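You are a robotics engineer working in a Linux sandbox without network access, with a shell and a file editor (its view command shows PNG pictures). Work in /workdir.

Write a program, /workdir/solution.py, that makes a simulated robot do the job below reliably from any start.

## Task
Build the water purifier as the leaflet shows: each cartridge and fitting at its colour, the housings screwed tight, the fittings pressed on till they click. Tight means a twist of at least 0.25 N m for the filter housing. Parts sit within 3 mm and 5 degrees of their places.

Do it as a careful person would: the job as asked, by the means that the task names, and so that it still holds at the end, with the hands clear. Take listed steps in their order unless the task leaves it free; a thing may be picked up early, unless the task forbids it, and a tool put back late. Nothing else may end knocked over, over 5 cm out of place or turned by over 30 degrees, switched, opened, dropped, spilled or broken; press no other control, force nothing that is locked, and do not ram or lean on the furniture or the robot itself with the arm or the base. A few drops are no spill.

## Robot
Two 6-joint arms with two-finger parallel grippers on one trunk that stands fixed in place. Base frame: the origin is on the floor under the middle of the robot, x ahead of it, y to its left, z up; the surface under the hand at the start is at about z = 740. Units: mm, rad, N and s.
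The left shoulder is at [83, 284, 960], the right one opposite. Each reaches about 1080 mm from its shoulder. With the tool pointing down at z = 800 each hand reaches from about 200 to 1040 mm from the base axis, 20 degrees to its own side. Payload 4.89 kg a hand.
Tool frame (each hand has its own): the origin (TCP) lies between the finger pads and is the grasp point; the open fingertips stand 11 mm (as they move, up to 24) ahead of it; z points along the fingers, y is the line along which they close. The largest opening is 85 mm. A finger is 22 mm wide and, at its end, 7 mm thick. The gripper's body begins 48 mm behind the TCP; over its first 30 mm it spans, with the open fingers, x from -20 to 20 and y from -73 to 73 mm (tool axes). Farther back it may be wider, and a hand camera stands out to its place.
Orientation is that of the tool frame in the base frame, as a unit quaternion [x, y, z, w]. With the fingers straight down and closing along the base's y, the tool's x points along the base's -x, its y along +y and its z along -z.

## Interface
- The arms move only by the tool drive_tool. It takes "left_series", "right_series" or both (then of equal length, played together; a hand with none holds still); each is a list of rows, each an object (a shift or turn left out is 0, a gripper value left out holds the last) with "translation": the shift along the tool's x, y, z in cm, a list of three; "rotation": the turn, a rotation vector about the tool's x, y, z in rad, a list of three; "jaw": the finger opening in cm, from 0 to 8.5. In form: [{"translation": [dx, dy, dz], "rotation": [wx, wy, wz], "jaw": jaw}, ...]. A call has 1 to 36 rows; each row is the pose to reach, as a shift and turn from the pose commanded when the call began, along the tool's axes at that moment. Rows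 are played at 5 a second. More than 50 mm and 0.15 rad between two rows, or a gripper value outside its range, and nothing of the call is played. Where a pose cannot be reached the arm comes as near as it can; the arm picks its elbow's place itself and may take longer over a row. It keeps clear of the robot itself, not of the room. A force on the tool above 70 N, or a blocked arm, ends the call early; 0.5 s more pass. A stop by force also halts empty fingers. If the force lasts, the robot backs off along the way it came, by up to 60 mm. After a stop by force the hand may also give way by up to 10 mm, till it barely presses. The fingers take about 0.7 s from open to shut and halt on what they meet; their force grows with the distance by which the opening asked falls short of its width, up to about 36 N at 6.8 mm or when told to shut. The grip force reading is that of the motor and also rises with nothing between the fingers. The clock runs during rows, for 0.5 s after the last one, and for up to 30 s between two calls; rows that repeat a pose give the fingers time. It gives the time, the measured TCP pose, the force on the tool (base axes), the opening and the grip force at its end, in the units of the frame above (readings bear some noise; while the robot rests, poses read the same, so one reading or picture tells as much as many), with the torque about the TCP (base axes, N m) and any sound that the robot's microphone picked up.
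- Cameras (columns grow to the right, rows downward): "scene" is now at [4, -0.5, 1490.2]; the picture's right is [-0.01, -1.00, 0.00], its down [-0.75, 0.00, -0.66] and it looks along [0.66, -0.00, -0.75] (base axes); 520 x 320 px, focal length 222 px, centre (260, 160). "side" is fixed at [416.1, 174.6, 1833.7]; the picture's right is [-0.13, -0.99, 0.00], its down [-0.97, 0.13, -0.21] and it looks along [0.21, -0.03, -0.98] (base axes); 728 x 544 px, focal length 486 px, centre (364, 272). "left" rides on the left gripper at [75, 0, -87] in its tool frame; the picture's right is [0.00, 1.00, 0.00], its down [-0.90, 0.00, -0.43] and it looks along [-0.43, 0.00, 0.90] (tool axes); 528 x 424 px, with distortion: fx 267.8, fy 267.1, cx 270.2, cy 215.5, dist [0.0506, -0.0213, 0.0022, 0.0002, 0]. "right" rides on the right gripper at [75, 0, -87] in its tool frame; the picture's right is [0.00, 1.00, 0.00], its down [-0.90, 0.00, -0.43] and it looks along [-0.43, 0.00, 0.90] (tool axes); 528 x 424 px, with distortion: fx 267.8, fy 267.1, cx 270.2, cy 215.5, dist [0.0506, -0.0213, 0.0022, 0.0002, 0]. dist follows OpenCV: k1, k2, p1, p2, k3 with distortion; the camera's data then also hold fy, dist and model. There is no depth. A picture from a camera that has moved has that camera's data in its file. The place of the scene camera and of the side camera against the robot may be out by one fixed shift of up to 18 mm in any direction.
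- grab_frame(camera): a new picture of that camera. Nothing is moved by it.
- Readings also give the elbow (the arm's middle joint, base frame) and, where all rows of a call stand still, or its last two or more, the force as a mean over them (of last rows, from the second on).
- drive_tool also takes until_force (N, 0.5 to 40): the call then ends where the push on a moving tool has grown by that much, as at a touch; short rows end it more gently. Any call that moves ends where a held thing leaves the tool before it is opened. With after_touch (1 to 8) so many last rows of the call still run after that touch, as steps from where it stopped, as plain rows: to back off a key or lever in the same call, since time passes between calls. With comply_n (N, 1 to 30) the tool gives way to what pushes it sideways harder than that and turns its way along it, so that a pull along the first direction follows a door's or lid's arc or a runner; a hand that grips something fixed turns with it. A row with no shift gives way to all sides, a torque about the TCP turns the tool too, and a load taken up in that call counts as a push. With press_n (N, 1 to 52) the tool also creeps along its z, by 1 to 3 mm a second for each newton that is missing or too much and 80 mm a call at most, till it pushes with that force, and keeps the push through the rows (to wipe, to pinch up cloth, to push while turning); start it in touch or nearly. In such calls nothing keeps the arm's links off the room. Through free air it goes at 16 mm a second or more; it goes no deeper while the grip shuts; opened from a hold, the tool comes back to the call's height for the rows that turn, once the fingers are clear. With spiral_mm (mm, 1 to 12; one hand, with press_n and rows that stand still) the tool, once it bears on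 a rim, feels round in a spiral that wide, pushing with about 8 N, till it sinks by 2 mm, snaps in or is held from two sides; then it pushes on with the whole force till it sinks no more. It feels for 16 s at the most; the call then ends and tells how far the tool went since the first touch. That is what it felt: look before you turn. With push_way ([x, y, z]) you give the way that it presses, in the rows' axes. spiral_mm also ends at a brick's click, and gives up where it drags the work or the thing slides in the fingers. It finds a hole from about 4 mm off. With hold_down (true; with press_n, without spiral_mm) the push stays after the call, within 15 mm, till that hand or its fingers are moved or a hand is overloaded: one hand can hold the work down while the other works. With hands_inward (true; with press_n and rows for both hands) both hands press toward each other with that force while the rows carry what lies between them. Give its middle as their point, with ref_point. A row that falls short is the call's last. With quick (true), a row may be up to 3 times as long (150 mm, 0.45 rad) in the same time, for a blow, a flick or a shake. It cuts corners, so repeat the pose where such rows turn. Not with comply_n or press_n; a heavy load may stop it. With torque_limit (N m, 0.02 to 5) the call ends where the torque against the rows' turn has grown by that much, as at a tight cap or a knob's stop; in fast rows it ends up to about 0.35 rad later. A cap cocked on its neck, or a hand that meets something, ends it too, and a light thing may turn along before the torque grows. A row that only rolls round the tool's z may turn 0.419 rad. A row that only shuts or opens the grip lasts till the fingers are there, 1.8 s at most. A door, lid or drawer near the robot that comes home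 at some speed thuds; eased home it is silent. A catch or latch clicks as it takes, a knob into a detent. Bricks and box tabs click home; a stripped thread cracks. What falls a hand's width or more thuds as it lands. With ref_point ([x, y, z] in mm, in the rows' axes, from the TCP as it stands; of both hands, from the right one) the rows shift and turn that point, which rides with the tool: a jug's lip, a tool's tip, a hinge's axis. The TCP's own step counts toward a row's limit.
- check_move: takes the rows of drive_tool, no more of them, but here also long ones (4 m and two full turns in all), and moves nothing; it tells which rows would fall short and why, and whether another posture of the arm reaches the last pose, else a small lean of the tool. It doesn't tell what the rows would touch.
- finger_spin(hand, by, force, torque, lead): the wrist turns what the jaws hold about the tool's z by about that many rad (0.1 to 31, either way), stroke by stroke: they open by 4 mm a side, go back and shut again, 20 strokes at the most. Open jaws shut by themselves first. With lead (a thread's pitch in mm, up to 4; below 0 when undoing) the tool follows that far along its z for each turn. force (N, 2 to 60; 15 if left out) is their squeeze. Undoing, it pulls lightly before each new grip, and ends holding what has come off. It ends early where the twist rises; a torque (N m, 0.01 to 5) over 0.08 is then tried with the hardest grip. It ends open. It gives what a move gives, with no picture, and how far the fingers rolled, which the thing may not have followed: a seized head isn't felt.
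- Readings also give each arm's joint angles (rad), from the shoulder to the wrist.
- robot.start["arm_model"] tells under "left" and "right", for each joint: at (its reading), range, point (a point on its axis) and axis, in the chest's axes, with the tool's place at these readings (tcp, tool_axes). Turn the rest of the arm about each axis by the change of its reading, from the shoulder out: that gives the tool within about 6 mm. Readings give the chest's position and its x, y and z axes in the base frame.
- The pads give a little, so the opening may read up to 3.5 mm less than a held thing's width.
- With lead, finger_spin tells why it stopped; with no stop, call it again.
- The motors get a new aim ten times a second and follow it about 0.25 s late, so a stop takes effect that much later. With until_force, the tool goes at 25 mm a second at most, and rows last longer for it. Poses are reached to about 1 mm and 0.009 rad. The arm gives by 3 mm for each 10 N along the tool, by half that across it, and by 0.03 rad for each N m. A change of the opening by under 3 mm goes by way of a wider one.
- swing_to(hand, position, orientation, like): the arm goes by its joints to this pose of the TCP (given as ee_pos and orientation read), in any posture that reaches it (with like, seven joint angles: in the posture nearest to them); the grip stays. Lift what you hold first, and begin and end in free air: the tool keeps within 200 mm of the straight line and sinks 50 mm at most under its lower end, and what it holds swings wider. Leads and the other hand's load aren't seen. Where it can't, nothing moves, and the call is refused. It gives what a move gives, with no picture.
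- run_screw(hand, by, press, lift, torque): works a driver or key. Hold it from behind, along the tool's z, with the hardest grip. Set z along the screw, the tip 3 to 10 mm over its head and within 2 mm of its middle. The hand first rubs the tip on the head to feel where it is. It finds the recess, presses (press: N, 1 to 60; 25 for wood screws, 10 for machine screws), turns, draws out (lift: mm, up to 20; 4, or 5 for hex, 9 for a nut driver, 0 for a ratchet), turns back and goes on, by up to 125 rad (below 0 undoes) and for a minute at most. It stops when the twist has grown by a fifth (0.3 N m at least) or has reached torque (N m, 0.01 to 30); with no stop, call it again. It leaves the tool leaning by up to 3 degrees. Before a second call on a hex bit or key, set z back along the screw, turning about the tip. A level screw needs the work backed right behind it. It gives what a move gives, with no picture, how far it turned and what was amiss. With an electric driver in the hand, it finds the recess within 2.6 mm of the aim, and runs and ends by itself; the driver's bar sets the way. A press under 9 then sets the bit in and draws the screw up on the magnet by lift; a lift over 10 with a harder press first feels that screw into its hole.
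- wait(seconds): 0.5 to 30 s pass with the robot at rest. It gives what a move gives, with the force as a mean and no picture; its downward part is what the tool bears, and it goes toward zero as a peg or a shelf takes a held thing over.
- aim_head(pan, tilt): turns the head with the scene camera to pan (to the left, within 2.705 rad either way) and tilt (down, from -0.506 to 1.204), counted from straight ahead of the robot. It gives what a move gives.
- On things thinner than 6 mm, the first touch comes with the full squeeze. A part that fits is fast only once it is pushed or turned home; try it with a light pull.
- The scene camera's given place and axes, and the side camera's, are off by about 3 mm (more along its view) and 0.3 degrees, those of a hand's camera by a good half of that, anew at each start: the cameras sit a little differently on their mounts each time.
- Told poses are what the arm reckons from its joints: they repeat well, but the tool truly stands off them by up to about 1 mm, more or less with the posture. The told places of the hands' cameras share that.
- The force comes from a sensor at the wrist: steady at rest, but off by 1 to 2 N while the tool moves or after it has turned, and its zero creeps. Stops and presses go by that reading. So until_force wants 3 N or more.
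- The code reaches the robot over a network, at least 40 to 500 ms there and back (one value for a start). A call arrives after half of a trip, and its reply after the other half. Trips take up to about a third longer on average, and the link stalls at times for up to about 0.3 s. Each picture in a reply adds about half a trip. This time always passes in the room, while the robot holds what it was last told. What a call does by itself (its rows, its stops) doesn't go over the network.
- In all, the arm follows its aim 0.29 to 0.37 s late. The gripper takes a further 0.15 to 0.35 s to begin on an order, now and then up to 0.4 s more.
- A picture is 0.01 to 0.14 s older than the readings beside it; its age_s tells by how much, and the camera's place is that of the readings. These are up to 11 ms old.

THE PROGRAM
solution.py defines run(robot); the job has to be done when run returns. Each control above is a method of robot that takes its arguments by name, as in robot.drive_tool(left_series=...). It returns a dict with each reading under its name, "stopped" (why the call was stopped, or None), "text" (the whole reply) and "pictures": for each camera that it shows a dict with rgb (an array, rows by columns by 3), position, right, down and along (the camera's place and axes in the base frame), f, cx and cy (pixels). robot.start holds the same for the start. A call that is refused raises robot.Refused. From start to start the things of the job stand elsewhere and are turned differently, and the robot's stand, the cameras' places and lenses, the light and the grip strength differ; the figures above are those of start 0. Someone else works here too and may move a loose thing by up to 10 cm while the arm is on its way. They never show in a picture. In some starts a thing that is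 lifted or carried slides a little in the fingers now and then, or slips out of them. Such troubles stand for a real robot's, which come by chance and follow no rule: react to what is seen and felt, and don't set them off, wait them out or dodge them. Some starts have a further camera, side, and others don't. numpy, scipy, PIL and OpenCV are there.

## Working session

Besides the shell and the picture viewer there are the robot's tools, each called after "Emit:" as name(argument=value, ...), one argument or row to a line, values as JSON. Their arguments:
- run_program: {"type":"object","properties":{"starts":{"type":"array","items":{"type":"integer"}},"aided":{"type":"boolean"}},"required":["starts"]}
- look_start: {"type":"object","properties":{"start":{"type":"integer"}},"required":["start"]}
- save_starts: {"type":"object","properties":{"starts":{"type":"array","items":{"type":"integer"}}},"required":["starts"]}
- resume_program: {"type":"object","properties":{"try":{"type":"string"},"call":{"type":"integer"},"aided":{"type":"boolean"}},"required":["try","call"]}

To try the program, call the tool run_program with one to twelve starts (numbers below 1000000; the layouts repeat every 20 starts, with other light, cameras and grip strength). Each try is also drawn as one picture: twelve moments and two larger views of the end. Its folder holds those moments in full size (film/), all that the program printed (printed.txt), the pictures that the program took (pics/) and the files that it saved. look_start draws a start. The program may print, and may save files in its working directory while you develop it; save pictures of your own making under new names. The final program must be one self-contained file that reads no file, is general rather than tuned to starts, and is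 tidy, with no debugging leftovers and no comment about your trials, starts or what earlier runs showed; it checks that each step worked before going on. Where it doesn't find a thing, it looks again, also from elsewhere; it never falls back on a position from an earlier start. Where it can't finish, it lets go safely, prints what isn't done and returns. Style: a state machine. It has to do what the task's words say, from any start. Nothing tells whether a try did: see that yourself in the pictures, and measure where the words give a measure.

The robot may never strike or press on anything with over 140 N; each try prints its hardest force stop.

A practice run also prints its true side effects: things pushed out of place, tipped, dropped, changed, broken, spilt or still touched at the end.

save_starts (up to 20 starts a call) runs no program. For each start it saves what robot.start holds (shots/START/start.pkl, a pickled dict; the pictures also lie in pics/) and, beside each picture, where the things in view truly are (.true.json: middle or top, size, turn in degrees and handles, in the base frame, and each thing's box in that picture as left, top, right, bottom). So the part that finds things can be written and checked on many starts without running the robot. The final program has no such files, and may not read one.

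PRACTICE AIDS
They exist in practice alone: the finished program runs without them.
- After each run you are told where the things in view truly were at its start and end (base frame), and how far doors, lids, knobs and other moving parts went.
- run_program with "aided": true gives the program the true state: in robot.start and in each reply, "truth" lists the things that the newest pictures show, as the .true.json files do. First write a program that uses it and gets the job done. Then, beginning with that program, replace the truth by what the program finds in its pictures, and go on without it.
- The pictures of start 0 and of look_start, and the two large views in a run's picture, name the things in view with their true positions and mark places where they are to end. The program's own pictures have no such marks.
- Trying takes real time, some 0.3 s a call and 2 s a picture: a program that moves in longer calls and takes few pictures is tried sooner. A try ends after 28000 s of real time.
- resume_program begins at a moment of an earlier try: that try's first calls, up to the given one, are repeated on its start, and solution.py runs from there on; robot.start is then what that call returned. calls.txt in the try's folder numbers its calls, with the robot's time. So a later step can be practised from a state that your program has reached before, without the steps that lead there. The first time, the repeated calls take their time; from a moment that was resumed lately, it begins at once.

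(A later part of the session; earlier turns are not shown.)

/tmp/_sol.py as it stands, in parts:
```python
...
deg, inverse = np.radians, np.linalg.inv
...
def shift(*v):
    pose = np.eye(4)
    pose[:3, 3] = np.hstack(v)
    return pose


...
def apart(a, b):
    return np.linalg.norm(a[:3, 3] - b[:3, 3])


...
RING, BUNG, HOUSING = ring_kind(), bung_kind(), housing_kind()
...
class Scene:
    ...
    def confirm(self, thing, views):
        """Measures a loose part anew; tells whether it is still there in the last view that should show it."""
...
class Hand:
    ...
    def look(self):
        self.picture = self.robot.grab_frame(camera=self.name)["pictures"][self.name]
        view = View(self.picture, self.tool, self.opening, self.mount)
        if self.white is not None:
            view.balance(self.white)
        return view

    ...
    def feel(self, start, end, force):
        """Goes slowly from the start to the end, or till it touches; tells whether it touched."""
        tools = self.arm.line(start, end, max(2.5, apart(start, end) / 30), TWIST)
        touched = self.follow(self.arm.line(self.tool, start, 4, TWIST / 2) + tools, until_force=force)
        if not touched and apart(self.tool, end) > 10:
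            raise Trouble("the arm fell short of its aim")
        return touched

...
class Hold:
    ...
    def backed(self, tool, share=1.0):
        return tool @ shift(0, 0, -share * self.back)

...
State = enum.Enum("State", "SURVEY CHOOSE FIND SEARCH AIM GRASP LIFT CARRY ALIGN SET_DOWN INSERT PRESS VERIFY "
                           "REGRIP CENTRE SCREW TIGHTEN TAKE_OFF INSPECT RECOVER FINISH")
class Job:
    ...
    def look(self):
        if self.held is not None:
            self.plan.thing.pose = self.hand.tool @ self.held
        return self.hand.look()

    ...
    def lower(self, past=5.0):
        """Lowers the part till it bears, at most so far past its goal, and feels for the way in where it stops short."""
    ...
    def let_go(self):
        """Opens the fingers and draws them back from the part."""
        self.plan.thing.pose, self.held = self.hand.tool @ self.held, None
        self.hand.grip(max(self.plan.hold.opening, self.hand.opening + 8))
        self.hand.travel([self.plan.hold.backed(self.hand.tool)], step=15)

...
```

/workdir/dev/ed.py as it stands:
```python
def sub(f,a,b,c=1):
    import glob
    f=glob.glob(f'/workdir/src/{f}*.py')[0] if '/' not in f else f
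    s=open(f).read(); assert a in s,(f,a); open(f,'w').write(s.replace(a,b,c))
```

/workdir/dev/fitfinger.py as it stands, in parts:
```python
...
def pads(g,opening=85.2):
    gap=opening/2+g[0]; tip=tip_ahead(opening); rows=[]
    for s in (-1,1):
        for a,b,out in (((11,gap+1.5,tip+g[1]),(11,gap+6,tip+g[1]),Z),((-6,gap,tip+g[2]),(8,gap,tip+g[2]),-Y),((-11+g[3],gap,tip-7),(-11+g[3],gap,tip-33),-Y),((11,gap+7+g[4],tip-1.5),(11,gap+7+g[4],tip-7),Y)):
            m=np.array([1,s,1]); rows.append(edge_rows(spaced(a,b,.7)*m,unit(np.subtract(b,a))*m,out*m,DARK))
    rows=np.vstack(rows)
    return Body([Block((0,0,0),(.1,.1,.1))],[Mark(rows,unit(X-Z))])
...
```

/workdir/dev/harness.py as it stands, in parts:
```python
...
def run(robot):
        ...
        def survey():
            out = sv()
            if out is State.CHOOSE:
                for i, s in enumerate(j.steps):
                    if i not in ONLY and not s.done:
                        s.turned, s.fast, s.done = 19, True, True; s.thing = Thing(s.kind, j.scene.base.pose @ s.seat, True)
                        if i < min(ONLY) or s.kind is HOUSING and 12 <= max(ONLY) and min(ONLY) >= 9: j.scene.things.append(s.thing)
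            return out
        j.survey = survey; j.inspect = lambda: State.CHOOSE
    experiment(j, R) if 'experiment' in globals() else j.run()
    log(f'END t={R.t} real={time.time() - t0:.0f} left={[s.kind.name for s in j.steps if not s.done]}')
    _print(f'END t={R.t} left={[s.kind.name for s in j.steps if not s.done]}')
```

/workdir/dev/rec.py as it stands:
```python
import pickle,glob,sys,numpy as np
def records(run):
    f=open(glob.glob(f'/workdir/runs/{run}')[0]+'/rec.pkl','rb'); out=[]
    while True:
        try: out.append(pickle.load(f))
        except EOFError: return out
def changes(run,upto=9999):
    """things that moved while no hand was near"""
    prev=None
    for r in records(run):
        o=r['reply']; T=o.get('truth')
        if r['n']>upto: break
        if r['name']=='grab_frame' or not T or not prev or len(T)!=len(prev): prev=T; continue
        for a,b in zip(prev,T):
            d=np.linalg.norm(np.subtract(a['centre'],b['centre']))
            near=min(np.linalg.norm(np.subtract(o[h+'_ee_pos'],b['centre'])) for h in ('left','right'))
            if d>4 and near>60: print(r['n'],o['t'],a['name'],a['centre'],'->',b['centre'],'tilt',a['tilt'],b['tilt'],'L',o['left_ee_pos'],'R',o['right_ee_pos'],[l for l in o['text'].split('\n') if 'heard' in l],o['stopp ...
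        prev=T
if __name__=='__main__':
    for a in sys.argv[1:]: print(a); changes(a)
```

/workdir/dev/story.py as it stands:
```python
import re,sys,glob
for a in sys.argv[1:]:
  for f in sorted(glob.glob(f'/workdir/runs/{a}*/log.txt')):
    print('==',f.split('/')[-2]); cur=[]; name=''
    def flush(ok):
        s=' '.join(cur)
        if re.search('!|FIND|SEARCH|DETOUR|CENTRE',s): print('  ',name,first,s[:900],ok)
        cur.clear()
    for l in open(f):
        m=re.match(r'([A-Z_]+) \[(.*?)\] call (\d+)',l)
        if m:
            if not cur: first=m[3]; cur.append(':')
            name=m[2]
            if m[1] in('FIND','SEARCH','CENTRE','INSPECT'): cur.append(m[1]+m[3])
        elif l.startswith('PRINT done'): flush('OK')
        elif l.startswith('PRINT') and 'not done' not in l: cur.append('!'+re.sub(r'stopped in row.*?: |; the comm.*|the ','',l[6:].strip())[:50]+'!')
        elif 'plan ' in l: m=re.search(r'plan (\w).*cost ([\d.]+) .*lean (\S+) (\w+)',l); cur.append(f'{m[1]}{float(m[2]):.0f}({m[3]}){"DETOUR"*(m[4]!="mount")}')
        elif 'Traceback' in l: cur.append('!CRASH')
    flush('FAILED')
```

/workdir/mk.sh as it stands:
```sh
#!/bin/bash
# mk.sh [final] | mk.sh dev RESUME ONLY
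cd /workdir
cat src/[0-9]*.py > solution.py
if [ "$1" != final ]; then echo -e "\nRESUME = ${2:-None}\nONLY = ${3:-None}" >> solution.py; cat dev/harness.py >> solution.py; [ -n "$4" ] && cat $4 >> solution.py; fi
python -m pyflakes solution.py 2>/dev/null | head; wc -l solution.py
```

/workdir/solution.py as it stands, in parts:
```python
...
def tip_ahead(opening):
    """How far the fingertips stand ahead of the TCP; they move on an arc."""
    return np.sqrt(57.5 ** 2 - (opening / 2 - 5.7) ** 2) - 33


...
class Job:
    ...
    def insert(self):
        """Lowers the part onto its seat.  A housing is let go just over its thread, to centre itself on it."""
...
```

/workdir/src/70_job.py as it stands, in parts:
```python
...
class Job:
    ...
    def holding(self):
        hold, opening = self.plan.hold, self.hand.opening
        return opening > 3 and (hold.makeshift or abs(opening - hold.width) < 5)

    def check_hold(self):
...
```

```bash
cd /workdir && python dev/story.py 022_start79 2>&1 | cut -c1-900; grep -n "" runs/022_start79/log.txt | sed -n '/CHOOSE \[sealing ring\] call 29/,$p' | cut -c1-200 | head -120; cat dev/pic.py
```

```text
== 022_start79
   sealing ring 29 : r4(0/0) !carry: INJECTED slip! FIND42 INSPECT46 r33(0/0)DETOUR !lift: sealing ring is caught! FIND62 INSPECT66 r34(0/0)DETOUR !grasp: fingers did not get sealing ring! FIND81 SEARCH85 INSPECT103 r34(0/0)DETOUR !lift: sealing ring is caught! FIND119 SEARCH123 INSPECT141 FAILED
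92:CHOOSE [sealing ring] call 29
93:    plan right sealing ring at [632.3 150.1 754.5] cost 4.1 w59 lean 0/0 mount [867.5 -66.2 772. ] cpu 0.3
94:AIM [sealing ring] call 29
95:  30 t79 l 17  p[ 376.9  326.3 1249.6] r-0.13 F[-0.2  0.3  0.1] Tz-0.01 w71.2 g0  
96:  31 t80 l 2  p[ 380.5  330.5 1249.6] r-0.14 F[-0.2 -0.2  0.5] Tz-0.02 w71.2 g0  
97:  32 t82 r 1 jaw71  p[ 379.8 -500.8 1250.1] r-0.67 F[ 0.  -0.1  0. ] Tz0.02 w71.2 g0  
98:  33 t86 r 18  p[587.7 161.9 919.7] r-0.64 F[ 1.6  0.1 -2.8] Tz-0.01 w71.2 g0  
99:  34 pic right
100:      fit sealing ring v1 w2 d[-0.  0.  0.] r[0. 0. 0.] q0.78
101:      fit sealing ring v1 w2 d[ 0. -0.  0.] r[0. 0. 0.] q0.78
102:      fit sealing ring v1 w2 d[ 0. -0.  0.] r[0. 0. 0.] q0.78
103:  35 t89 r 4  p[632.8 150.  797.5] r-0.70 F[ 1.4  0.2 -3.1] Tz-0.02 w71.2 g0  
104:  36 pic right
105:      fit sealing ring v2 w2 d[ 0. -0.  0.] r[0. 0. 0.] q0.75
106:      fit sealing ring v2 w2 d[-0.  0.  0.] r[0. 0. 0.] q0.75
107:      fit sealing ring v2 w5 d[ 0.1  0.4 -0.9] r[-0.1 -0.6  0. ] q0.77
108:      fit sealing ring v1 w2 d[ 0.2 -0.   0. ] r[0. 0. 0.] q0.76
109:    => ERR[-0.7  0.   0.5] tilt 0/0 | base 
110:GRASP [sealing ring] call 36
111:  37 t93 r 12 {'until_force': 6} p[632.5 149.8 770.5] r-0.69 F[0.3 0.3 0.6] Tz0.02 w71.2 g0  
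112:  38 t95 r 1 jaw0  p[632.5 149.8 770.7] r-0.69 F[0.3 0.  0.1] Tz0.01 w58.3 g40  
113:    => ERR[-0.6 -0.1 -0.3] tilt 0/0 | base 
114:LIFT [sealing ring] call 38
115:  39 t97 r 4  p[632.4 149.8 805.9] r-0.69 F[ 0.   0.  -1.1] Tz0.0 w58.3 g40  
116:    => ERR[-0.7 -0.1 -0.1] tilt 0/0 | base 
117:CARRY [sealing ring] call 39
118:  41 t102 r 10 jaw68  p[868.2 -64.8 837.5] r-0.82 F[-0.1  0.   0.3] Tz0.0 w0.0 g29 STOP INJECTED slip 
119:PRINT carry: INJECTED slip
120:RECOVER [sealing ring] call 41
121:  42 t104 r wait {'seconds': 1} p[868.2 -64.8 837.5] r-0.82 F[-0.2  0.3  0.8] Tz0.0 w0.0 g29  
122:    => ERR[ 38.3 -36.8  -1. ] tilt 0/3 | base 
123:FIND [sealing ring] call 42
124:  43 t106 r 9  p[ 833.   -34.5 1020. ] r0.31 F[-1.5 -0.3  3. ] Tz0.02 w0.0 g29  
125:  44 pic right
126:  45 t109 r 4  p[ 868.3 -134.4 1020.5] r0.18 F[-2.   0.2  3.3] Tz0.02 w0.0 g29  
127:  46 pic right
128:      fit ? v2 w3 d[-1.6  0.9  0. ] r[0. 0. 0.] q0.79
129:      fit ? v2 w3 d[0. 0. 0.] r[ 0.  0. -0.] q0.79
130:    => ERR[ 38.3 -36.8  -1. ] tilt 0/3 | base 
131:CHOOSE [sealing ring] call 46
132:INSPECT [sealing ring] call 46
133:  47 t114 r 4  p[ 827.5  -23.3 1019.9] r0.32 F[-2.3 -0.5  3. ] Tz0.02 w0.0 g29  
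134:  48 pic right
135:  49 t116 r 4  p[ 836.2 -137.1 1021. ] r0.19 F[-2.2  0.4  2.7] Tz0.01 w0.0 g28  
136:  50 pic right
137:      fit ? v2 w3 d[ 0.6 -0.1  0. ] r[ 0.   0.  -0.1] q0.85
138:      fit ? v2 w3 d[-0. -0.  0.] r[ 0.  0. -0.] q0.85
139:      fit sealing ring v2 w2 d[ 0.  -0.1  0. ] r[ 0.  0. -0.] q0.90
140:      fit sealing ring v2 w2 d[-0. -0.  0.] r[ 0.  0. -0.] q0.90
141:CHOOSE [sealing ring] call 50
142:    plan right sealing ring at [829.  -27.2 773.8] cost 33.4 w51.0 lean 0/0 DETOUR [ 688. -140.  740.] cpu 2.7
143:AIM [sealing ring] call 50
144:  51 t122 r 1 jaw57  p[ 836.3 -136.9 1020.9] r0.19 F[-1.7  0.6  2.8] Tz0.03 w57.1 g0  
145:  52 t124 r 5  p[792.5   9.4 919.5] r0.11 F[-1.  -0.5  2.5] Tz0.02 w57.1 g0  
146:  53 pic right
147:      fit sealing ring v1 w2 d[0. 0. 0.] r[0. 0. 0.] q0.88
148:      fit sealing ring v1 w2 d[-0. -0.  0.] r[0. 0. 0.] q0.89
149:      fit sealing ring v1 w2 d[ 0. -0.  0.] r[0. 0. 0.] q0.89
150:  54 t126 r 4  p[805.2 -35.  818.8] r0.05 F[-1.1  0.1  1.9] Tz0.02 w57.1 g0  
151:  55 pic right
152:      fit sealing ring v2 w2 d[-0.  0.  0.] r[0. 0. 0.] q0.77
153:      fit sealing ring v2 w2 d[0. 0. 0.] r[0. 0. 0.] q0.77
154:      fit sealing ring v2 w5 d[-0.1 -0.1  0.2] r[ 1.1 -1.4  0. ] q0.79
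155:      fit sealing ring v1 w2 d[0.1 0.  0. ] r[0. 0. 0.] q0.66
156:    => ERR[-0.5  0.  -1.2] tilt 0/3 | base 
157:GRASP [sealing ring] call 55
158:  56 t130 r 12 {'until_force': 6} p[804.6 -34.3 793.1] r0.06 F[-0.1  0.   0.5] Tz0.02 w57.1 g0  
159:  57 t133 r 1 jaw0  p[802.2 -34.1 793.8] r0.06 F[-4.   0.8  1.1] Tz0.03 w42.8 g35  
160:    => ERR[-5.  -0.3 -0.8] tilt 0/3 | base 
161:LIFT [sealing ring] call 57
162:  58 t135 r 16 {'until_force': 8} p[800.5 -32.5 805.1] r0.05 F[-8.9  2.4  2.4] Tz0.05 w8.8 g40 STOP touch 
163:  59 t137 r 1 jaw57  p[800.6 -32.6 805.2] r0.05 F[-0.1  0.4  0. ] Tz-0.01 w57.6 g0  
164:  60 t139 r 3  p[804.5 -34.6 829.7] r0.06 F[-0.4  0.3 -0.2] Tz-0.01 w57.6 g0  
165:  61 t140 r 2  p[801.2 -32.7 830.8] r0.05 F[-0.3 -0.1 -0.4] Tz-0.01 w57.6 g0  
166:PRINT lift: the sealing ring is caught
167:RECOVER [sealing ring] call 61
168:  62 t142 r wait {'seconds': 1} p[801.1 -32.8 830.8] r0.05 F[-0.1  0.  -0.3] Tz0.0 w57.6 g0  
169:    => ERR[-10.9  -1.6  10.3] tilt 1/3 | base 
170:FIND [sealing ring] call 62
171:  63 t144 r 6  p[ 808.     9.2 1020.9] r0.37 F[-1.1  0.3  0.8] Tz0.0 w57.6 g0  
172:  64 pic right
173:  65 t146 r 4  p[ 825.3  -96.3 1019.9] r0.24 F[-1.2  0.5  0.3] Tz0.0 w57.6 g0  
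174:  66 pic right
175:      fit ? v2 w3 d[ 2.3 -0.   0. ] r[ 0.   0.  -0.6] q0.83
176:      fit ? v2 w3 d[0. 0. 0.] r[ 0.  0. -0.] q0.83
177:    => ERR[-10.9  -1.6  10.3] tilt 1/3 | base 
178:CHOOSE [sealing ring] call 66
179:INSPECT [sealing ring] call 66
180:  67 t149 r 3  p[ 825.4  -25.4 1018.9] r0.32 F[-0.4  0.3  0.8] Tz-0.01 w57.6 g0  
181:  68 pic right
182:  69 t151 r 4  p[ 839.1 -136.9 1020.8] r0.19 F[-0.7  0.6  0.6] Tz-0.01 w57.6 g0  
183:  70 pic right
184:      fit ? v2 w3 d[-0.2 -0.2  0. ] r[0.  0.  0.1] q0.85
185:      fit ? v2 w3 d[-0. -0.  0.] r[0. 0. 0.] q0.85
186:      fit sealing ring v2 w2 d[ 0.  -0.4  0. ] r[0. 0. 0.] q0.88
187:      fit sealing ring v2 w2 d[-0. -0.  0.] r[0. 0. 0.] q0.88
188:CHOOSE [sealing ring] call 70
189:    plan right sealing ring at [835.6 -24.3 773.8] cost 33.8 w51.0 lean 0/0 DETOUR [ 700. -116.  740.] cpu 2.7
190:AIM [sealing ring] call 70
191:  71 t158 r 9  p[865.  -34.2 920.2] r1.34 F[-2.6  0.   3.7] Tz0.02 w57.6 g0  
192:  72 pic right
193:      fit sealing ring v1 w2 d[-0.  0.  0.] r[0. 0. 0.] q0.90
194:      fit sealing ring v1 w2 d[-0. -0.  0.] r[0. 0. 0.] q0.90
195:      fit sealing ring v1 w2 d[ 0. -0.  0.] r[0. 0. 0.] q0.90
196:  73 t160 r 4  p[848.2 -46.4 818.2] r1.34 F[-2.4  0.2  3.5] Tz0.02 w57.6 g0  
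197:  74 pic right
198:      fit sealing ring v2 w2 d[-0.  0.  0.] r[0. 0. 0.] q0.81
199:      fit sealing ring v2 w2 d[-0. -0.  0.] r[0. 0. 0.] q0.81
200:      fit sealing ring v2 w5 d[-0.3 -0.1  0.9] r[ 3.2 -1.3  0. ] q0.81
201:      fit sealing ring v1 w2 d[ 0.2 -0.2  0. ] r[0. 0. 0.] q0.84
202:    => ERR[-0.2  0.3 -1.2] tilt 0/3 | base 
203:GRASP [sealing ring] call 74
204:  75 t164 r 12 {'until_force': 6} p[849.2 -45.6 793.4] r1.34 F[ 0.2 -0.2  0.4] Tz-0.01 w57.6 g0  
205:  76 t167 r 1 jaw0  p[848.6 -39.9 798.8] r1.33 F[-1.8 12.8  9. ] Tz0.05 w0.0 g30  
206:  77 t169 r 1 jaw57  p[848.5 -40.  798.2] r1.33 F[0.3 0.2 0.1] Tz-0.01 w57.1 g0  
207:  78 t171 r 3  p[849.2 -46.1 818.5] r1.34 F[-0.2  0.6 -0.8] Tz-0.02 w57.1 g0  
208:  79 t172 r 2  p[848.1 -40.3 823.6] r1.33 F[ 0.1 -0.1 -0.7] Tz-0.01 w57.1 g0  
209:PRINT grasp: the fingers did not get the sealing ring
210:RECOVER [sealing ring] call 79
211:  80 t174 r wait {'seconds': 1} p[848.1 -40.2 823.6] r1.33 F[ 0.2  0.3 -0.8] Tz0.0 w57.1 g0  
import sys; sys.path.insert(0,'/workdir/dev')
from rec import *
from lib import *
KINDS = {k.name: k for k in [TABLE, BASE, LEAFLET, TRAY, *RACKS, *KIT]}
_cache={}
def at(run,n):
    """view, scene, snapshot, truth at picture call n"""
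    if run not in _cache: _cache[run]=records(run)
    R=_cache[run]; i=[r['n'] for r in R].index(n); r=R[i]; h=r['args']['camera']; sn=r['snap']
    p=dict(r['picture']); p['rgb']=cv2.imdecode(p['png'],1)
    v=View(p,*sn['tools'][h],sn['cams'][h][0])
    white=sn['cams'][h][1]
    if white is None: white=[q['snap']['cams'][h][1] for q in R if 'snap' in q and q['snap']['cams'][h][1] is not None][0]
    v.balance(white); v.hand=h
    S=Scene(); S.table=sn['table']; S.things=[Thing(KINDS[a],b.copy(),m) for a,b,m in sn['things']]
    T=[q['reply'].get('truth') for q in R[:i+1] if q['reply'].get('truth') and q['name']!='grab_frame']
    return v,S,sn,(T[-1] if T else None)
def pics(run):
    if run not in _cache: _cache[run]=records(run)
    return [(r['n'],r['snap']['state']) for r in _cache[run] if 'picture' in r]
if __name__=='__main__':
    ims=[]
    for n in map(int,sys.argv[2:]):
        v,S,sn,T=at(sys.argv[1],n); im=show(v,[],zoom=1.5,label=f"{n} {sn['state']}")
        for t in [S.base]+([S.things[sn['target']]] if sn['target'] is not None else []):
            m=match_edges(v,t.kind.body,t.pose,3,S.besides(t))
            for u,w in zip(v.project(apply(t.pose,m.points)),m.weights):
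                cv2.circle(im,(int((528-u[0])*12),int((424-u[1])*12)),10,(0,255,0) if w>.5 else (0,0,255),-1,cv2.LINE_AA,3)
        ims.append(im)
    sheet(ims,2)
```

```bash
cd /workdir && python dev/pic.py 022_start79 53 55 72 74
```

```text
(no output)
```

View /workdir/pics/a.png

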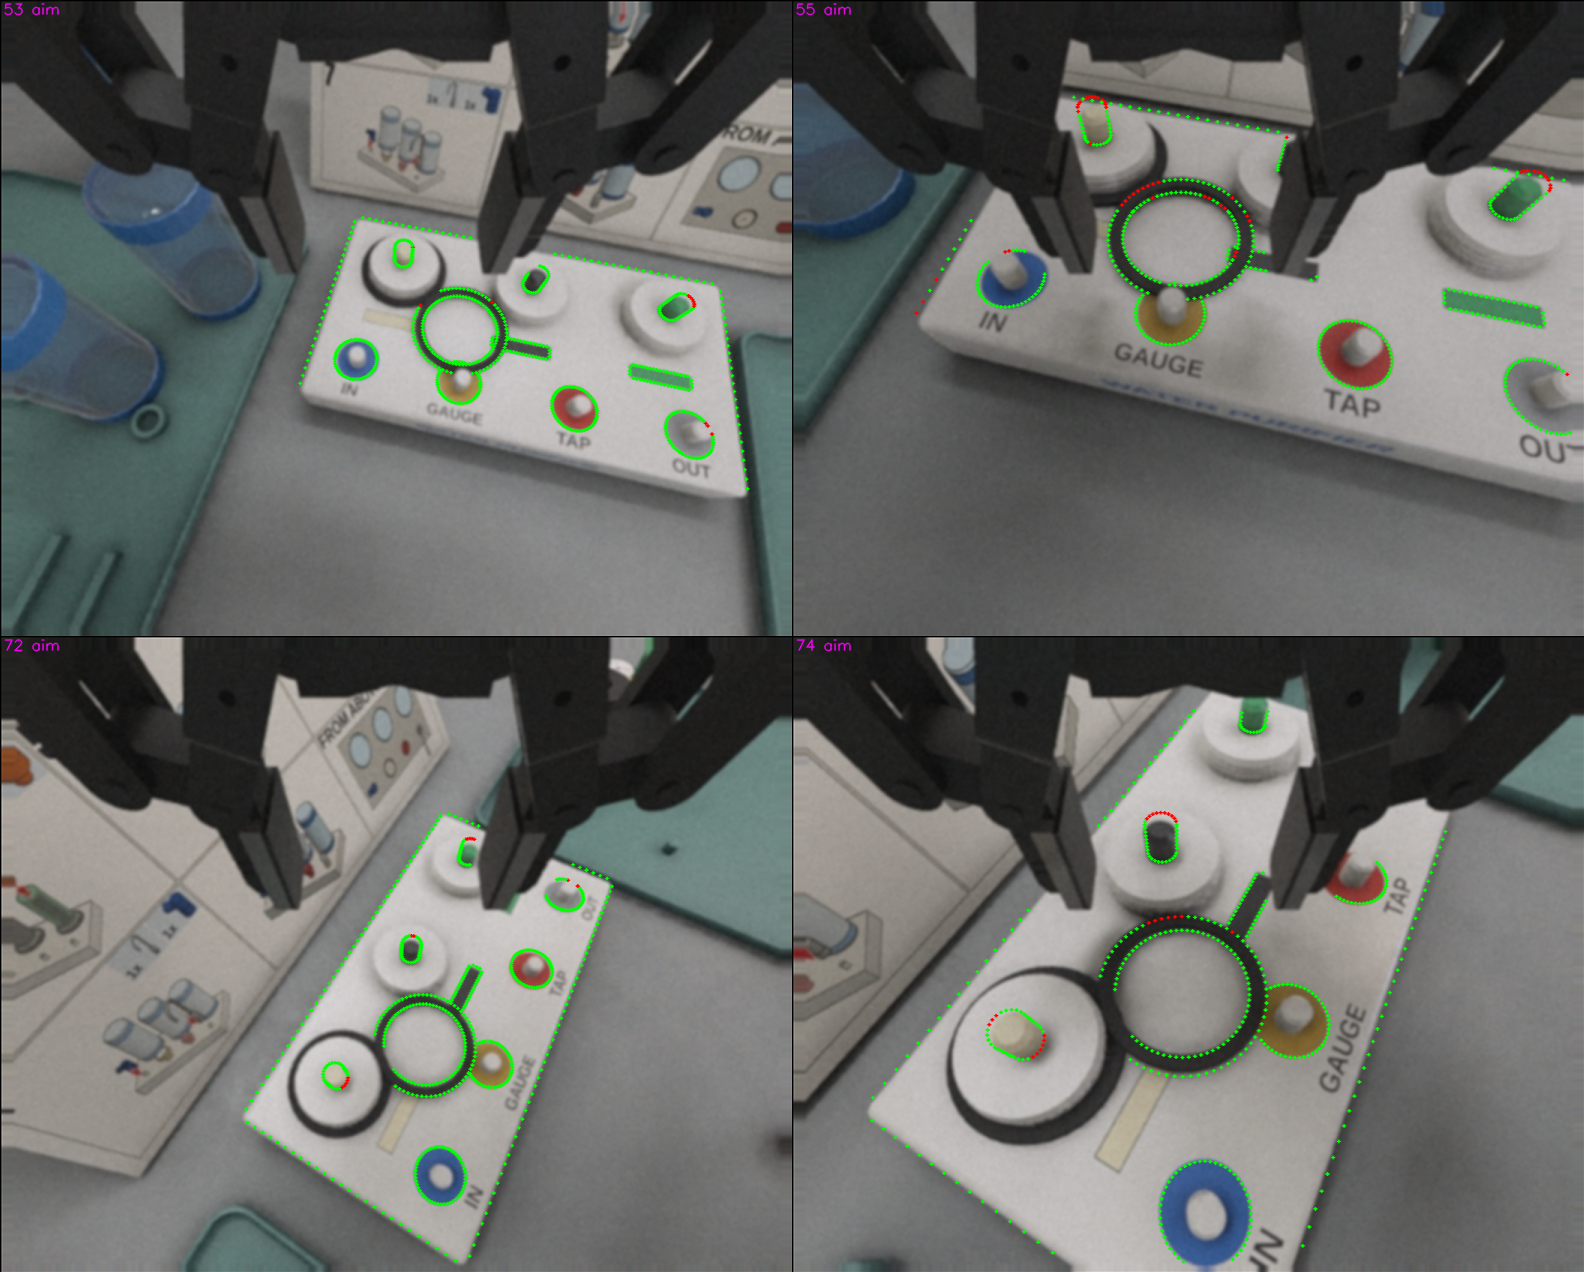

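```bash
cd /workdir && cat dev/ed.py && python - <<'E'
import sys; sys.path.insert(0,'dev')
from ed import sub
sub('50','1.5 - tip_ahead(width))','1 - tip_ahead(width))')
E
ls runs/022_start79/snap*; ./mk.sh dev "'/workdir/runs/022_start79/snap50.pkl'" "(1,)"; tail -3 solution.py; grep -n "^RESUME\|^ONLY" solution.py
```

```text
def sub(f,a,b,c=1):
    import glob
    f=glob.glob(f'/workdir/src/{f}*.py')[0] if '/' not in f else f
    s=open(f).read(); assert a in s,(f,a); open(f,'w').write(s.replace(a,b,c))
runs/022_start79/snap103.pkl
runs/022_start79/snap107.pkl
runs/022_start79/snap12.pkl
runs/022_start79/snap141.pkl
runs/022_start79/snap145.pkl
runs/022_start79/snap29.pkl
runs/022_start79/snap46.pkl
runs/022_start79/snap50.pkl
runs/022_start79/snap66.pkl
runs/022_start79/snap70.pkl
2267 solution.py
    experiment(j, R) if 'experiment' in globals() else j.run()
    log(f'END t={R.t} real={time.time() - t0:.0f} left={[s.kind.name for s in j.steps if not s.done]}')
    _print(f'END t={R.t} left={[s.kind.name for s in j.steps if not s.done]}')
2157:RESUME = '/workdir/runs/022_start79/snap50.pkl'
2158:ONLY = (1,)
```

Emit:
resume_program(
  try="022_start79",
  call=50,
  aided=true,
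)

```text
start 79: the program ran to its end; ended at 147 s after 18 calls; force stops 0; side effects: none; picture: runs/023_start79/film.png
truly, at the start (base frame, mm): purifier base middle [837.0, -67.0, 768.0], turned -88.0 degrees; sealing ring middle [633.0, 330.0, 754.0], turned -90.0 degrees; sediment cartridge middle [941.0, -536.0, 785.0], turned -120.0 degrees; top bung middle [585.0, 18.0, 750.0], turned -72.0 degrees; sealing ring middle [633.0, 240.0, 754.0], turned -90.0 degrees; carbon cartridge middle [845.0, -302.0, 789.0], turned -4.0 degrees; top bung middle [959.0, 201.0, 750.0], turned -9.0 degrees; sealing ring middle [633.0, 150.0, 754.0], turned -90.0 degrees; membrane cartridge middle [810.0, -363.0, 789.0], turned 93.0 degrees; top bung middle [617.0, -90.0, 750.0], turned -44.0 degrees; filter housing middle [945.0, 283.0, 797.0], turned 58.0 degrees; filter housing middle [749.0, 186.0, 801.0], turned -156.0 degrees; filter housing middle [833.0, 150.0, 801.0], turned -90.0 degrees; inlet elbow middle [720.0, -565.0, 756.0], turned 152.0 degrees; pressure gauge middle [845.0, -446.0, 758.0], turned -22.0 degrees; tap knob middle [778.0, -582.0, 753.0], turned 166.0 degrees
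truly, at the end (base frame, mm): purifier base middle [837.0, -67.0, 768.0], turned -88.0 degrees; sealing ring middle [633.0, 330.0, 754.0], turned -90.0 degrees; sediment cartridge middle [941.0, -536.0, 785.0], turned -120.0 degrees; top bung middle [585.0, 18.0, 750.0], turned -72.0 degrees; sealing ring middle [865.0, 19.0, 773.0], turned -104.0 degrees; carbon cartridge middle [845.0, -302.0, 789.0], turned -4.0 degrees; top bung middle [959.0, 201.0, 750.0], turned -9.0 degrees; sealing ring middle [832.0, -26.0, 775.0], turned -107.0 degrees; membrane cartridge middle [810.0, -363.0, 789.0], turned 93.0 degrees; top bung middle [617.0, -90.0, 750.0], turned -44.0 degrees; filter housing middle [945.0, 283.0, 797.0], turned 58.0 degrees; filter housing middle [749.0, 186.0, 801.0], turned -156.0 degrees; filter housing middle [833.0, 150.0, 801.0], turned -90.0 degrees; inlet elbow middle [720.0, -565.0, 756.0], turned 152.0 degrees; pressure gauge middle [845.0, -446.0, 758.0], turned -22.0 degrees; tap knob middle [778.0, -582.0, 753.0], turned 166.0 degrees
END t=146.4 left=['sealing ring']
```

```bash
cd /workdir && cut -c1-200 runs/023_start79/log.txt | head -100
```

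```text
SLIPS []
  51 pic left
  52 pic right
CHOOSE [sealing ring] call 52
    plan right sealing ring at [829.  -27.2 773.8] cost 17.0 w9.0 lean 0/0 DETOUR [ 688. -140.  740.] cpu 2.3
AIM [sealing ring] call 52
  53 t121 r 1 jaw15  p[ 836.1 -137.  1020.7] r0.19 F[-1.8  0.1  2.8] Tz0.03 w14.8 g0  
  54 t123 r 5  p[828.9  -8.1 919.6] r0.34 F[-2.  -0.6  3.1] Tz0.03 w14.8 g0  
  55 pic right
      fit sealing ring v1 w2 d[-0. -0.  0.] r[0. 0. 0.] q0.88
      fit sealing ring v1 w2 d[-0.  0.  0.] r[0. 0. 0.] q0.88
      fit sealing ring v1 w2 d[0. 0. 0.] r[0. 0. 0.] q0.88
  56 t125 r 4  p[829.3 -54.1 822. ] r0.29 F[-1.7  0.4  3. ] Tz0.04 w14.8 g0  
  57 pic right
      fit sealing ring v2 w2 d[0. 0. 0.] r[0. 0. 0.] q0.78
      fit sealing ring v2 w2 d[ 0. -0.  0.] r[0. 0. 0.] q0.78
      fit sealing ring v2 w5 d[-0.5 -0.1  1.4] r[1.1 1.1 0. ] q0.78
      fit sealing ring v1 w2 d[0.2 0.2 0. ] r[0. 0. 0.] q0.72
    => ERR[-0.4  0.  -1.2] tilt 0/3 | base 
GRASP [sealing ring] call 57
  58 t129 r 11 {'until_force': 6} p[829.7 -53.1 797.5] r0.29 F[-0.4 -0.3  0.4] Tz0.01 w14.8 g0  
  59 t131 r 1 jaw0  p[829.7 -53.1 798.5] r0.29 F[-0.8 -0.6  2.8] Tz0.02 w0.0 g32  
  60 t132 r 1 jaw15  p[829.8 -53.1 797.4] r0.29 F[-0.3 -0.5  0.2] Tz0.02 w14.8 g0  
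  61 t134 r 3  p[829.9 -53.  822. ] r0.29 F[ 0.1 -0.5 -0.1] Tz0.0 w14.8 g0  
PRINT grasp: the fingers did not get the sealing ring
RECOVER [sealing ring] call 61
  62 t136 r wait {'seconds': 1} p[830.  -53.1 821.9] r0.29 F[-0.5 -0.8 -0.2] Tz-0.01 w14.8 g0  
  63 t137 r 4  p[829.7 -53.  847. ] r0.29 F[ 0.   0.1 -0.3] Tz0.0 w14.8 g0  
    => ERR[-2.3 -1.4 -0. ] tilt 0/3 | base 
FIND [sealing ring] call 63
  64 t139 r 5  p[ 810.1    5.2 1020.7] r0.36 F[-0.5 -0.3  0.1] Tz0.0 w14.8 g0  
  65 pic right
  66 t141 r 4  p[ 829.   -98.6 1019.6] r0.23 F[-0.4  0.3  0.1] Tz-0.01 w14.8 g0  
  67 pic right
      fit ? v2 w3 d[ 0.2 -0.3  0. ] r[0.  0.  0.1] q0.86
      fit ? v2 w3 d[0. 0. 0.] r[0. 0. 0.] q0.86
    => ERR[-2.3 -1.4 -0. ] tilt 0/3 | base 
CHOOSE [sealing ring] call 67
CHOOSE [sealing ring] call 67
CHOOSE [sealing ring] call 67
CHOOSE [sealing ring] call 67
CHOOSE [sealing ring] call 67
CHOOSE [sealing ring] call 67
CHOOSE [sealing ring] call 67
CHOOSE [sealing ring] call 67
CHOOSE [sealing ring] call 67
CHOOSE [sealing ring] call 67
CHOOSE [sealing ring] call 67
CHOOSE [sealing ring] call 67
CHOOSE [sealing ring] call 67
CHOOSE [sealing ring] call 67
CHOOSE [sealing ring] call 67
FINISH [sealing ring] call 67
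PRINT not done: sealing ring
  68 t146 r 16  p[ 381.3 -498.3 1251.7] r-0.65 F[ 0.2 -0.3  0.2] Tz0.0 w14.8 g0  
END t=146.4 real=34 left=['sealing ring']
```

```bash
cd /workdir && python - <<'E'
import sys; sys.path.insert(0,'dev')
from ed import sub
sub('70','''        hold, opening = self.plan.hold, self.hand.opening
        return opening > 3 and (hold.makeshift or abs(opening - hold.width) < 5)
''','''        """Whether the opening suits the hold.  A ring's cord sinks wholly into the pads."""
        hold, opening = self.plan.hold, self.hand.opening
        if hold.makeshift:
            return opening > 3 or self.plan.thing.kind is RING
        return opening > 3 and abs(opening - hold.width) < 5
''')
sub('/workdir/dev/harness.py',"j.inspect = lambda: State.CHOOSE","j.inspect = lambda: setattr(j, 'jolted', False) or State.CHOOSE")
E
./mk.sh dev "'/workdir/runs/022_start79/snap50.pkl'" "(1,)"
```

```text
2270 solution.py
```

Emit:
resume_program(
  try="022_start79",
  call=50,
  aided=true,
)

```text
start 79: the program ran to its end; ended at 239 s after 53 calls; force stops 0; side effects: none; picture: runs/024_start79/film.png
truly, at the start (base frame, mm): purifier base middle [837.0, -67.0, 768.0], turned -88.0 degrees; sealing ring middle [633.0, 330.0, 754.0], turned -90.0 degrees; sediment cartridge middle [941.0, -536.0, 785.0], turned -120.0 degrees; top bung middle [585.0, 18.0, 750.0], turned -72.0 degrees; sealing ring middle [633.0, 240.0, 754.0], turned -90.0 degrees; carbon cartridge middle [845.0, -302.0, 789.0], turned -4.0 degrees; top bung middle [959.0, 201.0, 750.0], turned -9.0 degrees; sealing ring middle [633.0, 150.0, 754.0], turned -90.0 degrees; membrane cartridge middle [810.0, -363.0, 789.0], turned 93.0 degrees; top bung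 middle [617.0, -90.0, 750.0], turned -44.0 degrees; filter housing middle [945.0, 283.0, 797.0], turned 58.0 degrees; filter housing middle [749.0, 186.0, 801.0], turned -156.0 degrees; filter housing middle [833.0, 150.0, 801.0], turned -90.0 degrees; inlet elbow middle [720.0, -565.0, 756.0], turned 152.0 degrees; pressure gauge middle [845.0, -446.0, 758.0], turned -22.0 degrees; tap knob middle [778.0, -582.0, 753.0], turned 166.0 degrees
truly, at the end (base frame, mm): purifier base middle [835.0, -69.0, 768.0], turned -89.0 degrees; sealing ring middle [866.0, -69.0, 776.0], turned -129.0 degrees; sediment cartridge middle [941.0, -536.0, 785.0], turned -120.0 degrees; top bung middle [585.0, 18.0, 750.0], turned -72.0 degrees; sealing ring middle [864.0, 15.0, 773.0], turned -104.0 degrees; carbon cartridge middle [845.0, -302.0, 789.0], turned -4.0 degrees; top bung middle [959.0, 201.0, 750.0], turned -9.0 degrees; sealing ring middle [829.0, -31.0, 775.0], turned -105.0 degrees; membrane cartridge middle [810.0, -363.0, 789.0], turned 93.0 degrees; top bung middle [617.0, -90.0, 750.0], turned -44.0 degrees; filter housing middle [945.0, 283.0, 797.0], turned 58.0 degrees; filter housing middle [749.0, 186.0, 801.0], turned -156.0 degrees; filter housing middle [833.0, 150.0, 801.0], turned -90.0 degrees; inlet elbow middle [720.0, -565.0, 756.0], turned 152.0 degrees; pressure gauge middle [845.0, -446.0, 758.0], turned -22.0 degrees; tap knob middle [778.0, -582.0, 753.0], turned 166.0 degrees
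END t=238.7 left=[]
```

```bash
cd /workdir && cut -c1-200 runs/024_start79/log.txt | grep -v "fit " | sed -n 10,110p
```

```text
  56 t126 r 4  p[829.1 -53.7 822.2] r0.29 F[-1.9  0.5  3.2] Tz0.03 w14.8 g0  
  57 pic right
    => ERR[-0.3  0.2 -1.2] tilt 0/3 | base 
GRASP [sealing ring] call 57
  58 t130 r 11 {'until_force': 6} p[829.9 -53.5 797.4] r0.29 F[-0.1 -0.4  0.1] Tz0.01 w14.8 g0  
  59 t132 r 1 jaw0  p[829.7 -53.3 798.4] r0.29 F[-0.2 -0.3  2.8] Tz0.02 w0.0 g32  
    => ERR[-0.3  1.4 -0.1] tilt 0/3 | base 
LIFT [sealing ring] call 59
  60 t136 r 16 {'until_force': 8} p[829.5 -53.3 832.1] r0.29 F[-0.3 -0.1 -0.6] Tz-0.02 w0.0 g32  
    => ERR[-0.5  1.4 33.6] tilt 0/3 | base 
CARRY [sealing ring] call 60
  61 t138 r 9  p[ 688.2 -166.1  815.7] r0.18 F[-0.1  0.   0.4] Tz0.01 w0.0 g33  
  62 pic right
    => ERR[-141.9 -111.3   17.3] tilt 0/3 | base ERR[-0.7  0.8  1.5] tilt 0/0 yaw -88.5/-88.0
ALIGN [sealing ring] call 62
  63 t140 r 2  p[ 688.3 -165.4  790.1] r0.19 F[ 0.2 -0.2  0.1] Tz0.02 w0.0 g33  
  64 pic right
    => ERR[-141.5 -110.6   -8.3] tilt 0/3 | base ERR[-0.7  0.8  1.5] tilt 0/0 yaw -88.5/-88.0
SET_DOWN [sealing ring] call 64
  65 t144 r 13 {'until_force': 6} p[ 688.2 -166.   763.5] r0.18 F[-0.1  0.   0.5] Tz-0.01 w0.0 g32 STOP touch 
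  66 t146 r 1 jaw15  p[ 688.2 -166.   763.8] r0.18 F[-0.4  0.2  0.9] Tz-0.02 w14.8 g0  
  67 t147 r 3  p[ 687.9 -165.8  788.1] r0.18 F[-0.3  0.1 -1.2] Tz-0.03 w14.8 g0  
    => ERR[-141.9 -111.2  -34.9] tilt 0/3 | base 
CHOOSE [sealing ring] call 67
    => ERR[-141.9 -111.2  -34.9] tilt 0/3 | base 
CHOOSE [sealing ring] call 67
    plan left sealing ring at [632.4 330.2 754.5] cost 8.3 w59 lean 0/0 DETOUR [688.  16. 740.] cpu 1.0
AIM [sealing ring] call 67
  68 t152 r 16  p[ 379.6 -498.8 1250.4] r-0.67 F[-0.3  0.1 -0.9] Tz-0.03 w14.8 g0  
  69 t156 l 11  p[675.6 342.2 919.9] r-1.40 F[ 0.1  2.5 -3.4] Tz0.02 w71.2 g0  
  70 pic left
  71 t158 l 4  p[632.8 330.6 797.5] r-1.38 F[ 0.2  2.9 -3. ] Tz0.03 w71.2 g0  
  72 pic left
    => ERR[-0.3  0.6  0.5] tilt 0/0 | base 
GRASP [sealing ring] call 72
  73 t162 l 12 {'until_force': 6} p[633.3 330.8 770.9] r-1.39 F[ 0.1  0.  -1.2] Tz0.01 w71.2 g0  
  74 t164 l 1 jaw0  p[633.2 330.8 771. ] r-1.39 F[-0.3 -0.1 -1.1] Tz0.0 w58.3 g39  
    => ERR[ 0.2  0.8 -0. ] tilt 0/2 | base 
LIFT [sealing ring] call 74
  75 t166 l 4  p[632.6 330.5 805.7] r-1.39 F[ 0.1  0.  -1. ] Tz-0.01 w58.3 g40  
    => ERR[-0.4  0.5 -0.3] tilt 0/2 | base 
CARRY [sealing ring] call 75
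  76 t170 l 14  p[688.9  16.8 809. ] r-1.44 F[-0.5  0.7 -1.4] Tz0.0 w58.0 g38  
  77 pic left
    => ERR[-0.1 -0.3 -1. ] tilt 0/3 | base ERR[-0.7  0.8  1.5] tilt 0/0 yaw -88.5/-88.0
ALIGN [sealing ring] call 77
  78 t172 l 2  p[688.7  16.  783. ] r-1.44 F[ 0.3  0.5 -2. ] Tz0.0 w58.0 g39  
  79 pic left
    => ERR[-0.1  0.7  1.3] tilt 0/3 | base ERR[-0.7  0.8  1.5] tilt 0/0 yaw -88.5/-88.0
SET_DOWN [sealing ring] call 79
  80 t176 l 14 {'until_force': 6} p[687.9  15.1 759.7] r-1.44 F[-0.5  0.8  0.4] Tz0.0 w58.0 g39 STOP touch 
  81 t177 l 1 jaw71  p[687.9  15.1 759.7] r-1.44 F[-0.1  0.6 -0.9] Tz0.01 w72.0 g0  
  82 t178 l 3  p[687.5  15.3 786.1] r-1.44 F[-0.3  0.1 -0.8] Tz-0.01 w72.0 g0  
    => ERR[0.1 0.9 5. ] tilt 0/0 | base 
CHOOSE [sealing ring] call 82
    plan right sealing ring at [688.1  15.9 746. ] cost 4.1 w59 lean 0/0 mount [866.5 -65.4 772. ] cpu 0.4
AIM [sealing ring] call 82
  83 t184 l 19  p[ 379.5  330.  1250.8] r-0.14 F[ 0.2 -3.3  4.6] Tz-0.04 w72.0 g0  
  84 t186 r 1 jaw71  p[ 380.2 -499.4 1250.1] r-0.67 F[-0.1  0.3 -0.6] Tz-0.02 w70.8 g0  
  85 t190 r 16  p[649.2  37.8 919.5] r-0.56 F[ 1.4 -0.3 -3.2] Tz-0.04 w70.8 g0  
  86 pic right
  87 t192 r 4  p[687.1  14.8 789.6] r-0.62 F[ 1.2  0.3 -2.6] Tz-0.04 w70.8 g0  
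  88 pic right
    => ERR[-0.6  0.6  1.2] tilt 1/0 | base 
GRASP [sealing ring] call 88
  89 t196 r 13 {'until_force': 6} p[687.6  15.7 758.1] r-0.62 F[ 0.6 -0.2  0.3] Tz0.0 w70.8 g0  
  90 t199 r 1 jaw0  p[687.6  15.6 758.8] r-0.62 F[-0.9 -0.2  2.4] Tz0.0 w58.8 g40  
    => ERR[-0.4  0.5  0.8] tilt 0/0 | base 
LIFT [sealing ring] call 90
  91 t200 r 4  p[687.1  15.5 793.3] r-0.62 F[ 0.3  0.4 -1. ] Tz-0.03 w58.8 g40  
    => ERR[0.  0.4 0.3] tilt 0/0 | base 
CARRY [sealing ring] call 91
  92 t203 r 11  p[867.1 -64.7 836.7] r-0.55 F[-0.3  0.   0.8] Tz0.02 w58.8 g39  
  93 pic right
    => ERR[-0.   0.2  0.7] tilt 0/0 | base ERR[-0.6  0.6  1.5] tilt 0/0 yaw -88.2/-88.0
ALIGN [sealing ring] call 93
  94 t206 r 2  p[866.5 -65.6 815.5] r-0.55 F[-0.1  0.   0.4] Tz-0.01 w58.8 g40  
  95 pic right
    => ERR[-1.  -0.1  0.5] tilt 0/1 | base ERR[-0.5  0.9  1.5] tilt 0/0 yaw -88.3/-88.0
INSERT [sealing ring] call 95
  96 t210 r 14 {'until_force': 6} p[867.1 -65.  794.4] r-0.55 F[ 0.  -0.5  1.3] Tz0.01 w58.8 g40 STOP touch 
  97 t227 r 6 {'press_n': 10, 'spiral_mm': 4} p[865.9 -68.7 793.1] r-0.59 F[-8.  -3.5  9.7] Tz0.13 w58.8 g39  the right: [-1.2, -3.5, -1.1]
  98 t229 r 1 jaw71  p[866.  -68.4 792.1] r-0.59 F[-0.1  0.  -0.5] Tz0.01 w71.5 g0  
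  99 t231 r 3  p[867.9 -67.7 814.6] r-0.59 F[ 0.1  0.2 -1. ] Tz-0.01 w71.5 g0  
  100 t232 r 2  p[866.7 -69.9 819.9] r-0.60 F[-0.1  0.2 -0.8] Tz0.0 w71.5 g0  
    => ERR[-0.8  0.2  1.1] tilt 2/4 | base 
VERIFY [sealing ring] call 100
  101 pic right
PRINT done: sealing ring
    => ERR[ 0.1  1.4 -2. ] tilt 4/4 | base ERR[0.3 0.1 1.5] tilt 0/0 yaw -89.1/-89.0
CHOOSE [-] call 101
FINISH [-] call 101
  102 t237 r 18  p[ 379.2 -496.5 1251.8] r-0.65 F[-1.   0.2  1.2] Tz0.0 w71.5 g0  
  103 t239 r 2  p[ 380.2 -501.  1250.2] r-0.67 F[-1.2 -0.2  1.5] Tz0.02 w71.5 g0  
END t=238.7 real=155 left=[]
```

```bash
cd /workdir && python - <<'E'
import sys; sys.path.insert(0,'dev')
from ed import sub
sub('70','''        """Takes the part.  One that is on its seat already only wants setting straight."""
        plan, hand, grasp = self.plan, self.hand, self.plan.grasp
        if hand.feel(plan.hold.backed(grasp), grasp, 6) and apart(hand.tool, grasp) > 2.5:
''','''        """Takes the part, by a makeshift hold as deep as it goes.  One on its seat only wants setting straight."""
        plan, hand, grasp = self.plan, self.hand, self.plan.grasp
        deepest = grasp @ shift(0, 0, 3 * plan.hold.makeshift)
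        if hand.feel(plan.hold.backed(grasp), deepest, 6) and (inverse(hand.tool) @ grasp)[2, 3] > 2.5:
''')
sub('70','''        self.lower()
        self.let_go()
        return State.CHOOSE
''','''        self.lower()
        self.let_go()
        return State.CHOOSE if self.scene.confirm(self.plan.thing, [self.look()]) else State.FIND
''')
E
./mk.sh dev "'/workdir/runs/022_start79/snap50.pkl'" "(1,)"
```

```text
2271 solution.py
```

Emit:
resume_program(
  try="022_start79",
  call=50,
  aided=true,
)

```text
start 79: the program ran to its end; ended at 186 s after 36 calls; force stops 0; side effects: none; picture: runs/025_start79/film.png
truly, at the start (base frame, mm): purifier base middle [837.0, -67.0, 768.0], turned -88.0 degrees; sealing ring middle [633.0, 330.0, 754.0], turned -90.0 degrees; sediment cartridge middle [941.0, -536.0, 785.0], turned -120.0 degrees; top bung middle [585.0, 18.0, 750.0], turned -72.0 degrees; sealing ring middle [633.0, 240.0, 754.0], turned -90.0 degrees; carbon cartridge middle [845.0, -302.0, 789.0], turned -4.0 degrees; top bung middle [959.0, 201.0, 750.0], turned -9.0 degrees; sealing ring middle [633.0, 150.0, 754.0], turned -90.0 degrees; membrane cartridge middle [810.0, -363.0, 789.0], turned 93.0 degrees; top bung middle [617.0, -90.0, 750.0], turned -44.0 degrees; filter housing middle [945.0, 283.0, 797.0], turned 58.0 degrees; filter housing middle [749.0, 186.0, 801.0], turned -156.0 degrees; filter housing middle [833.0, 150.0, 801.0], turned -90.0 degrees; inlet elbow middle [720.0, -565.0, 756.0], turned 152.0 degrees; pressure gauge middle [845.0, -446.0, 758.0], turned -22.0 degrees; tap knob middle [778.0, -582.0, 753.0], turned 166.0 degrees
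truly, at the end (base frame, mm): purifier base middle [837.0, -67.0, 768.0], turned -88.0 degrees; sealing ring middle [633.0, 330.0, 754.0], turned -90.0 degrees; sediment cartridge middle [941.0, -536.0, 785.0], turned -120.0 degrees; top bung middle [585.0, 18.0, 750.0], turned -72.0 degrees; sealing ring middle [864.0, 18.0, 773.0], turned -103.0 degrees; carbon cartridge middle [845.0, -302.0, 789.0], turned -4.0 degrees; top bung middle [959.0, 201.0, 750.0], turned -9.0 degrees; sealing ring middle [867.0, -66.0, 773.0], turned -101.0 degrees; membrane cartridge middle [810.0, -363.0, 789.0], turned 93.0 degrees; top bung middle [617.0, -90.0, 750.0], turned -44.0 degrees; filter housing middle [945.0, 283.0, 797.0], turned 58.0 degrees; filter housing middle [749.0, 186.0, 801.0], turned -156.0 degrees; filter housing middle [833.0, 150.0, 801.0], turned -90.0 degrees; inlet elbow middle [720.0, -565.0, 756.0], turned 152.0 degrees; pressure gauge middle [845.0, -446.0, 758.0], turned -22.0 degrees; tap knob middle [778.0, -582.0, 753.0], turned 166.0 degrees
END t=185.9 left=[]
```

```bash
cd /workdir && cut -c1-200 runs/025_start79/log.txt | grep -v "fit " | sed -n 13,45p
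```

```text
GRASP [sealing ring] call 57
  58 t130 r 13 {'until_force': 6} p[830.  -53.6 795.6] r0.29 F[-1.3 -0.6  3.8] Tz0.0 w14.8 g0  
  59 t132 r 1 jaw0  p[830.2 -53.4 795.5] r0.29 F[-0.3 -0.7  4.7] Tz0.01 w7.6 g40  
    => ERR[ 0.2  0.3 -3. ] tilt 0/3 | base 
LIFT [sealing ring] call 59
  60 t136 r 16 {'until_force': 8} p[830.  -53.3 829.1] r0.29 F[-0.1 -0.1 -0.8] Tz-0.03 w7.6 g40  
    => ERR[ 0.   0.4 -3.4] tilt 0/3 | base 
CARRY [sealing ring] call 60
  61 t138 r 9  p[ 687.3 -165.6  815.3] r0.19 F[0.2 0.1 0.1] Tz0.0 w7.6 g40  
  62 pic right
    => ERR[ 0.3  1.1 -3.2] tilt 0/3 | base ERR[-0.7  0.8  1.5] tilt 0/0 yaw -88.5/-88.0
ALIGN [sealing ring] call 62
  63 t140 r 2  p[ 688.  -165.6  790.4] r0.19 F[ 0.5 -0.2 -0.2] Tz0.01 w7.6 g40  
  64 pic right
    => ERR[ 0.1  1.1 -0.7] tilt 4/3 | base ERR[-0.7  0.8  1.5] tilt 0/0 yaw -88.5/-88.0
SET_DOWN [sealing ring] call 64
  65 t144 r 15 {'until_force': 6} p[ 689.7 -165.7  764.4] r0.18 F[0.1 0.2 1. ] Tz0.0 w7.6 g40 STOP touch 
  66 t146 r 1 jaw16  p[ 689.7 -165.7  764.5] r0.18 F[ 0.1 -0.2  0.2] Tz-0.01 w15.6 g0  
  67 t148 r 3  p[ 690.7 -165.8  789.3] r0.18 F[-0.3  0.3 -0.9] Tz-0.03 w15.6 g0  
  68 pic right
    => ERR[-0.5 -0.   2.4] tilt 0/0 | base 
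CHOOSE [sealing ring] call 68
    => ERR[-0.5 -0.   2.4] tilt 0/0 | base 
CHOOSE [sealing ring] call 68
    plan right sealing ring at [ 687.5 -141.   743.4] cost 3.8 w59 lean 0/0 mount [866.5 -65.4 772. ] cpu 0.4
AIM [sealing ring] call 68
  69 t151 r 1 jaw71  p[ 690.6 -165.8  789.1] r0.18 F[ 0.1 -0.2 -1.1] Tz-0.04 w71.2 g0  
  70 t153 r 5  p[688.5 -94.7 920.1] r0.29 F[-0.7 -0.5 -0.7] Tz-0.02 w71.2 g0  
  71 pic right
  72 t155 r 5  p[ 687.9 -141.5  786.6] r0.22 F[-0.3 -0.2 -0.6] Tz-0.01 w71.2 g0  
  73 pic right
    => ERR[0.2 0.2 0.9] tilt 0/0 | base 
GRASP [sealing ring] call 73
```

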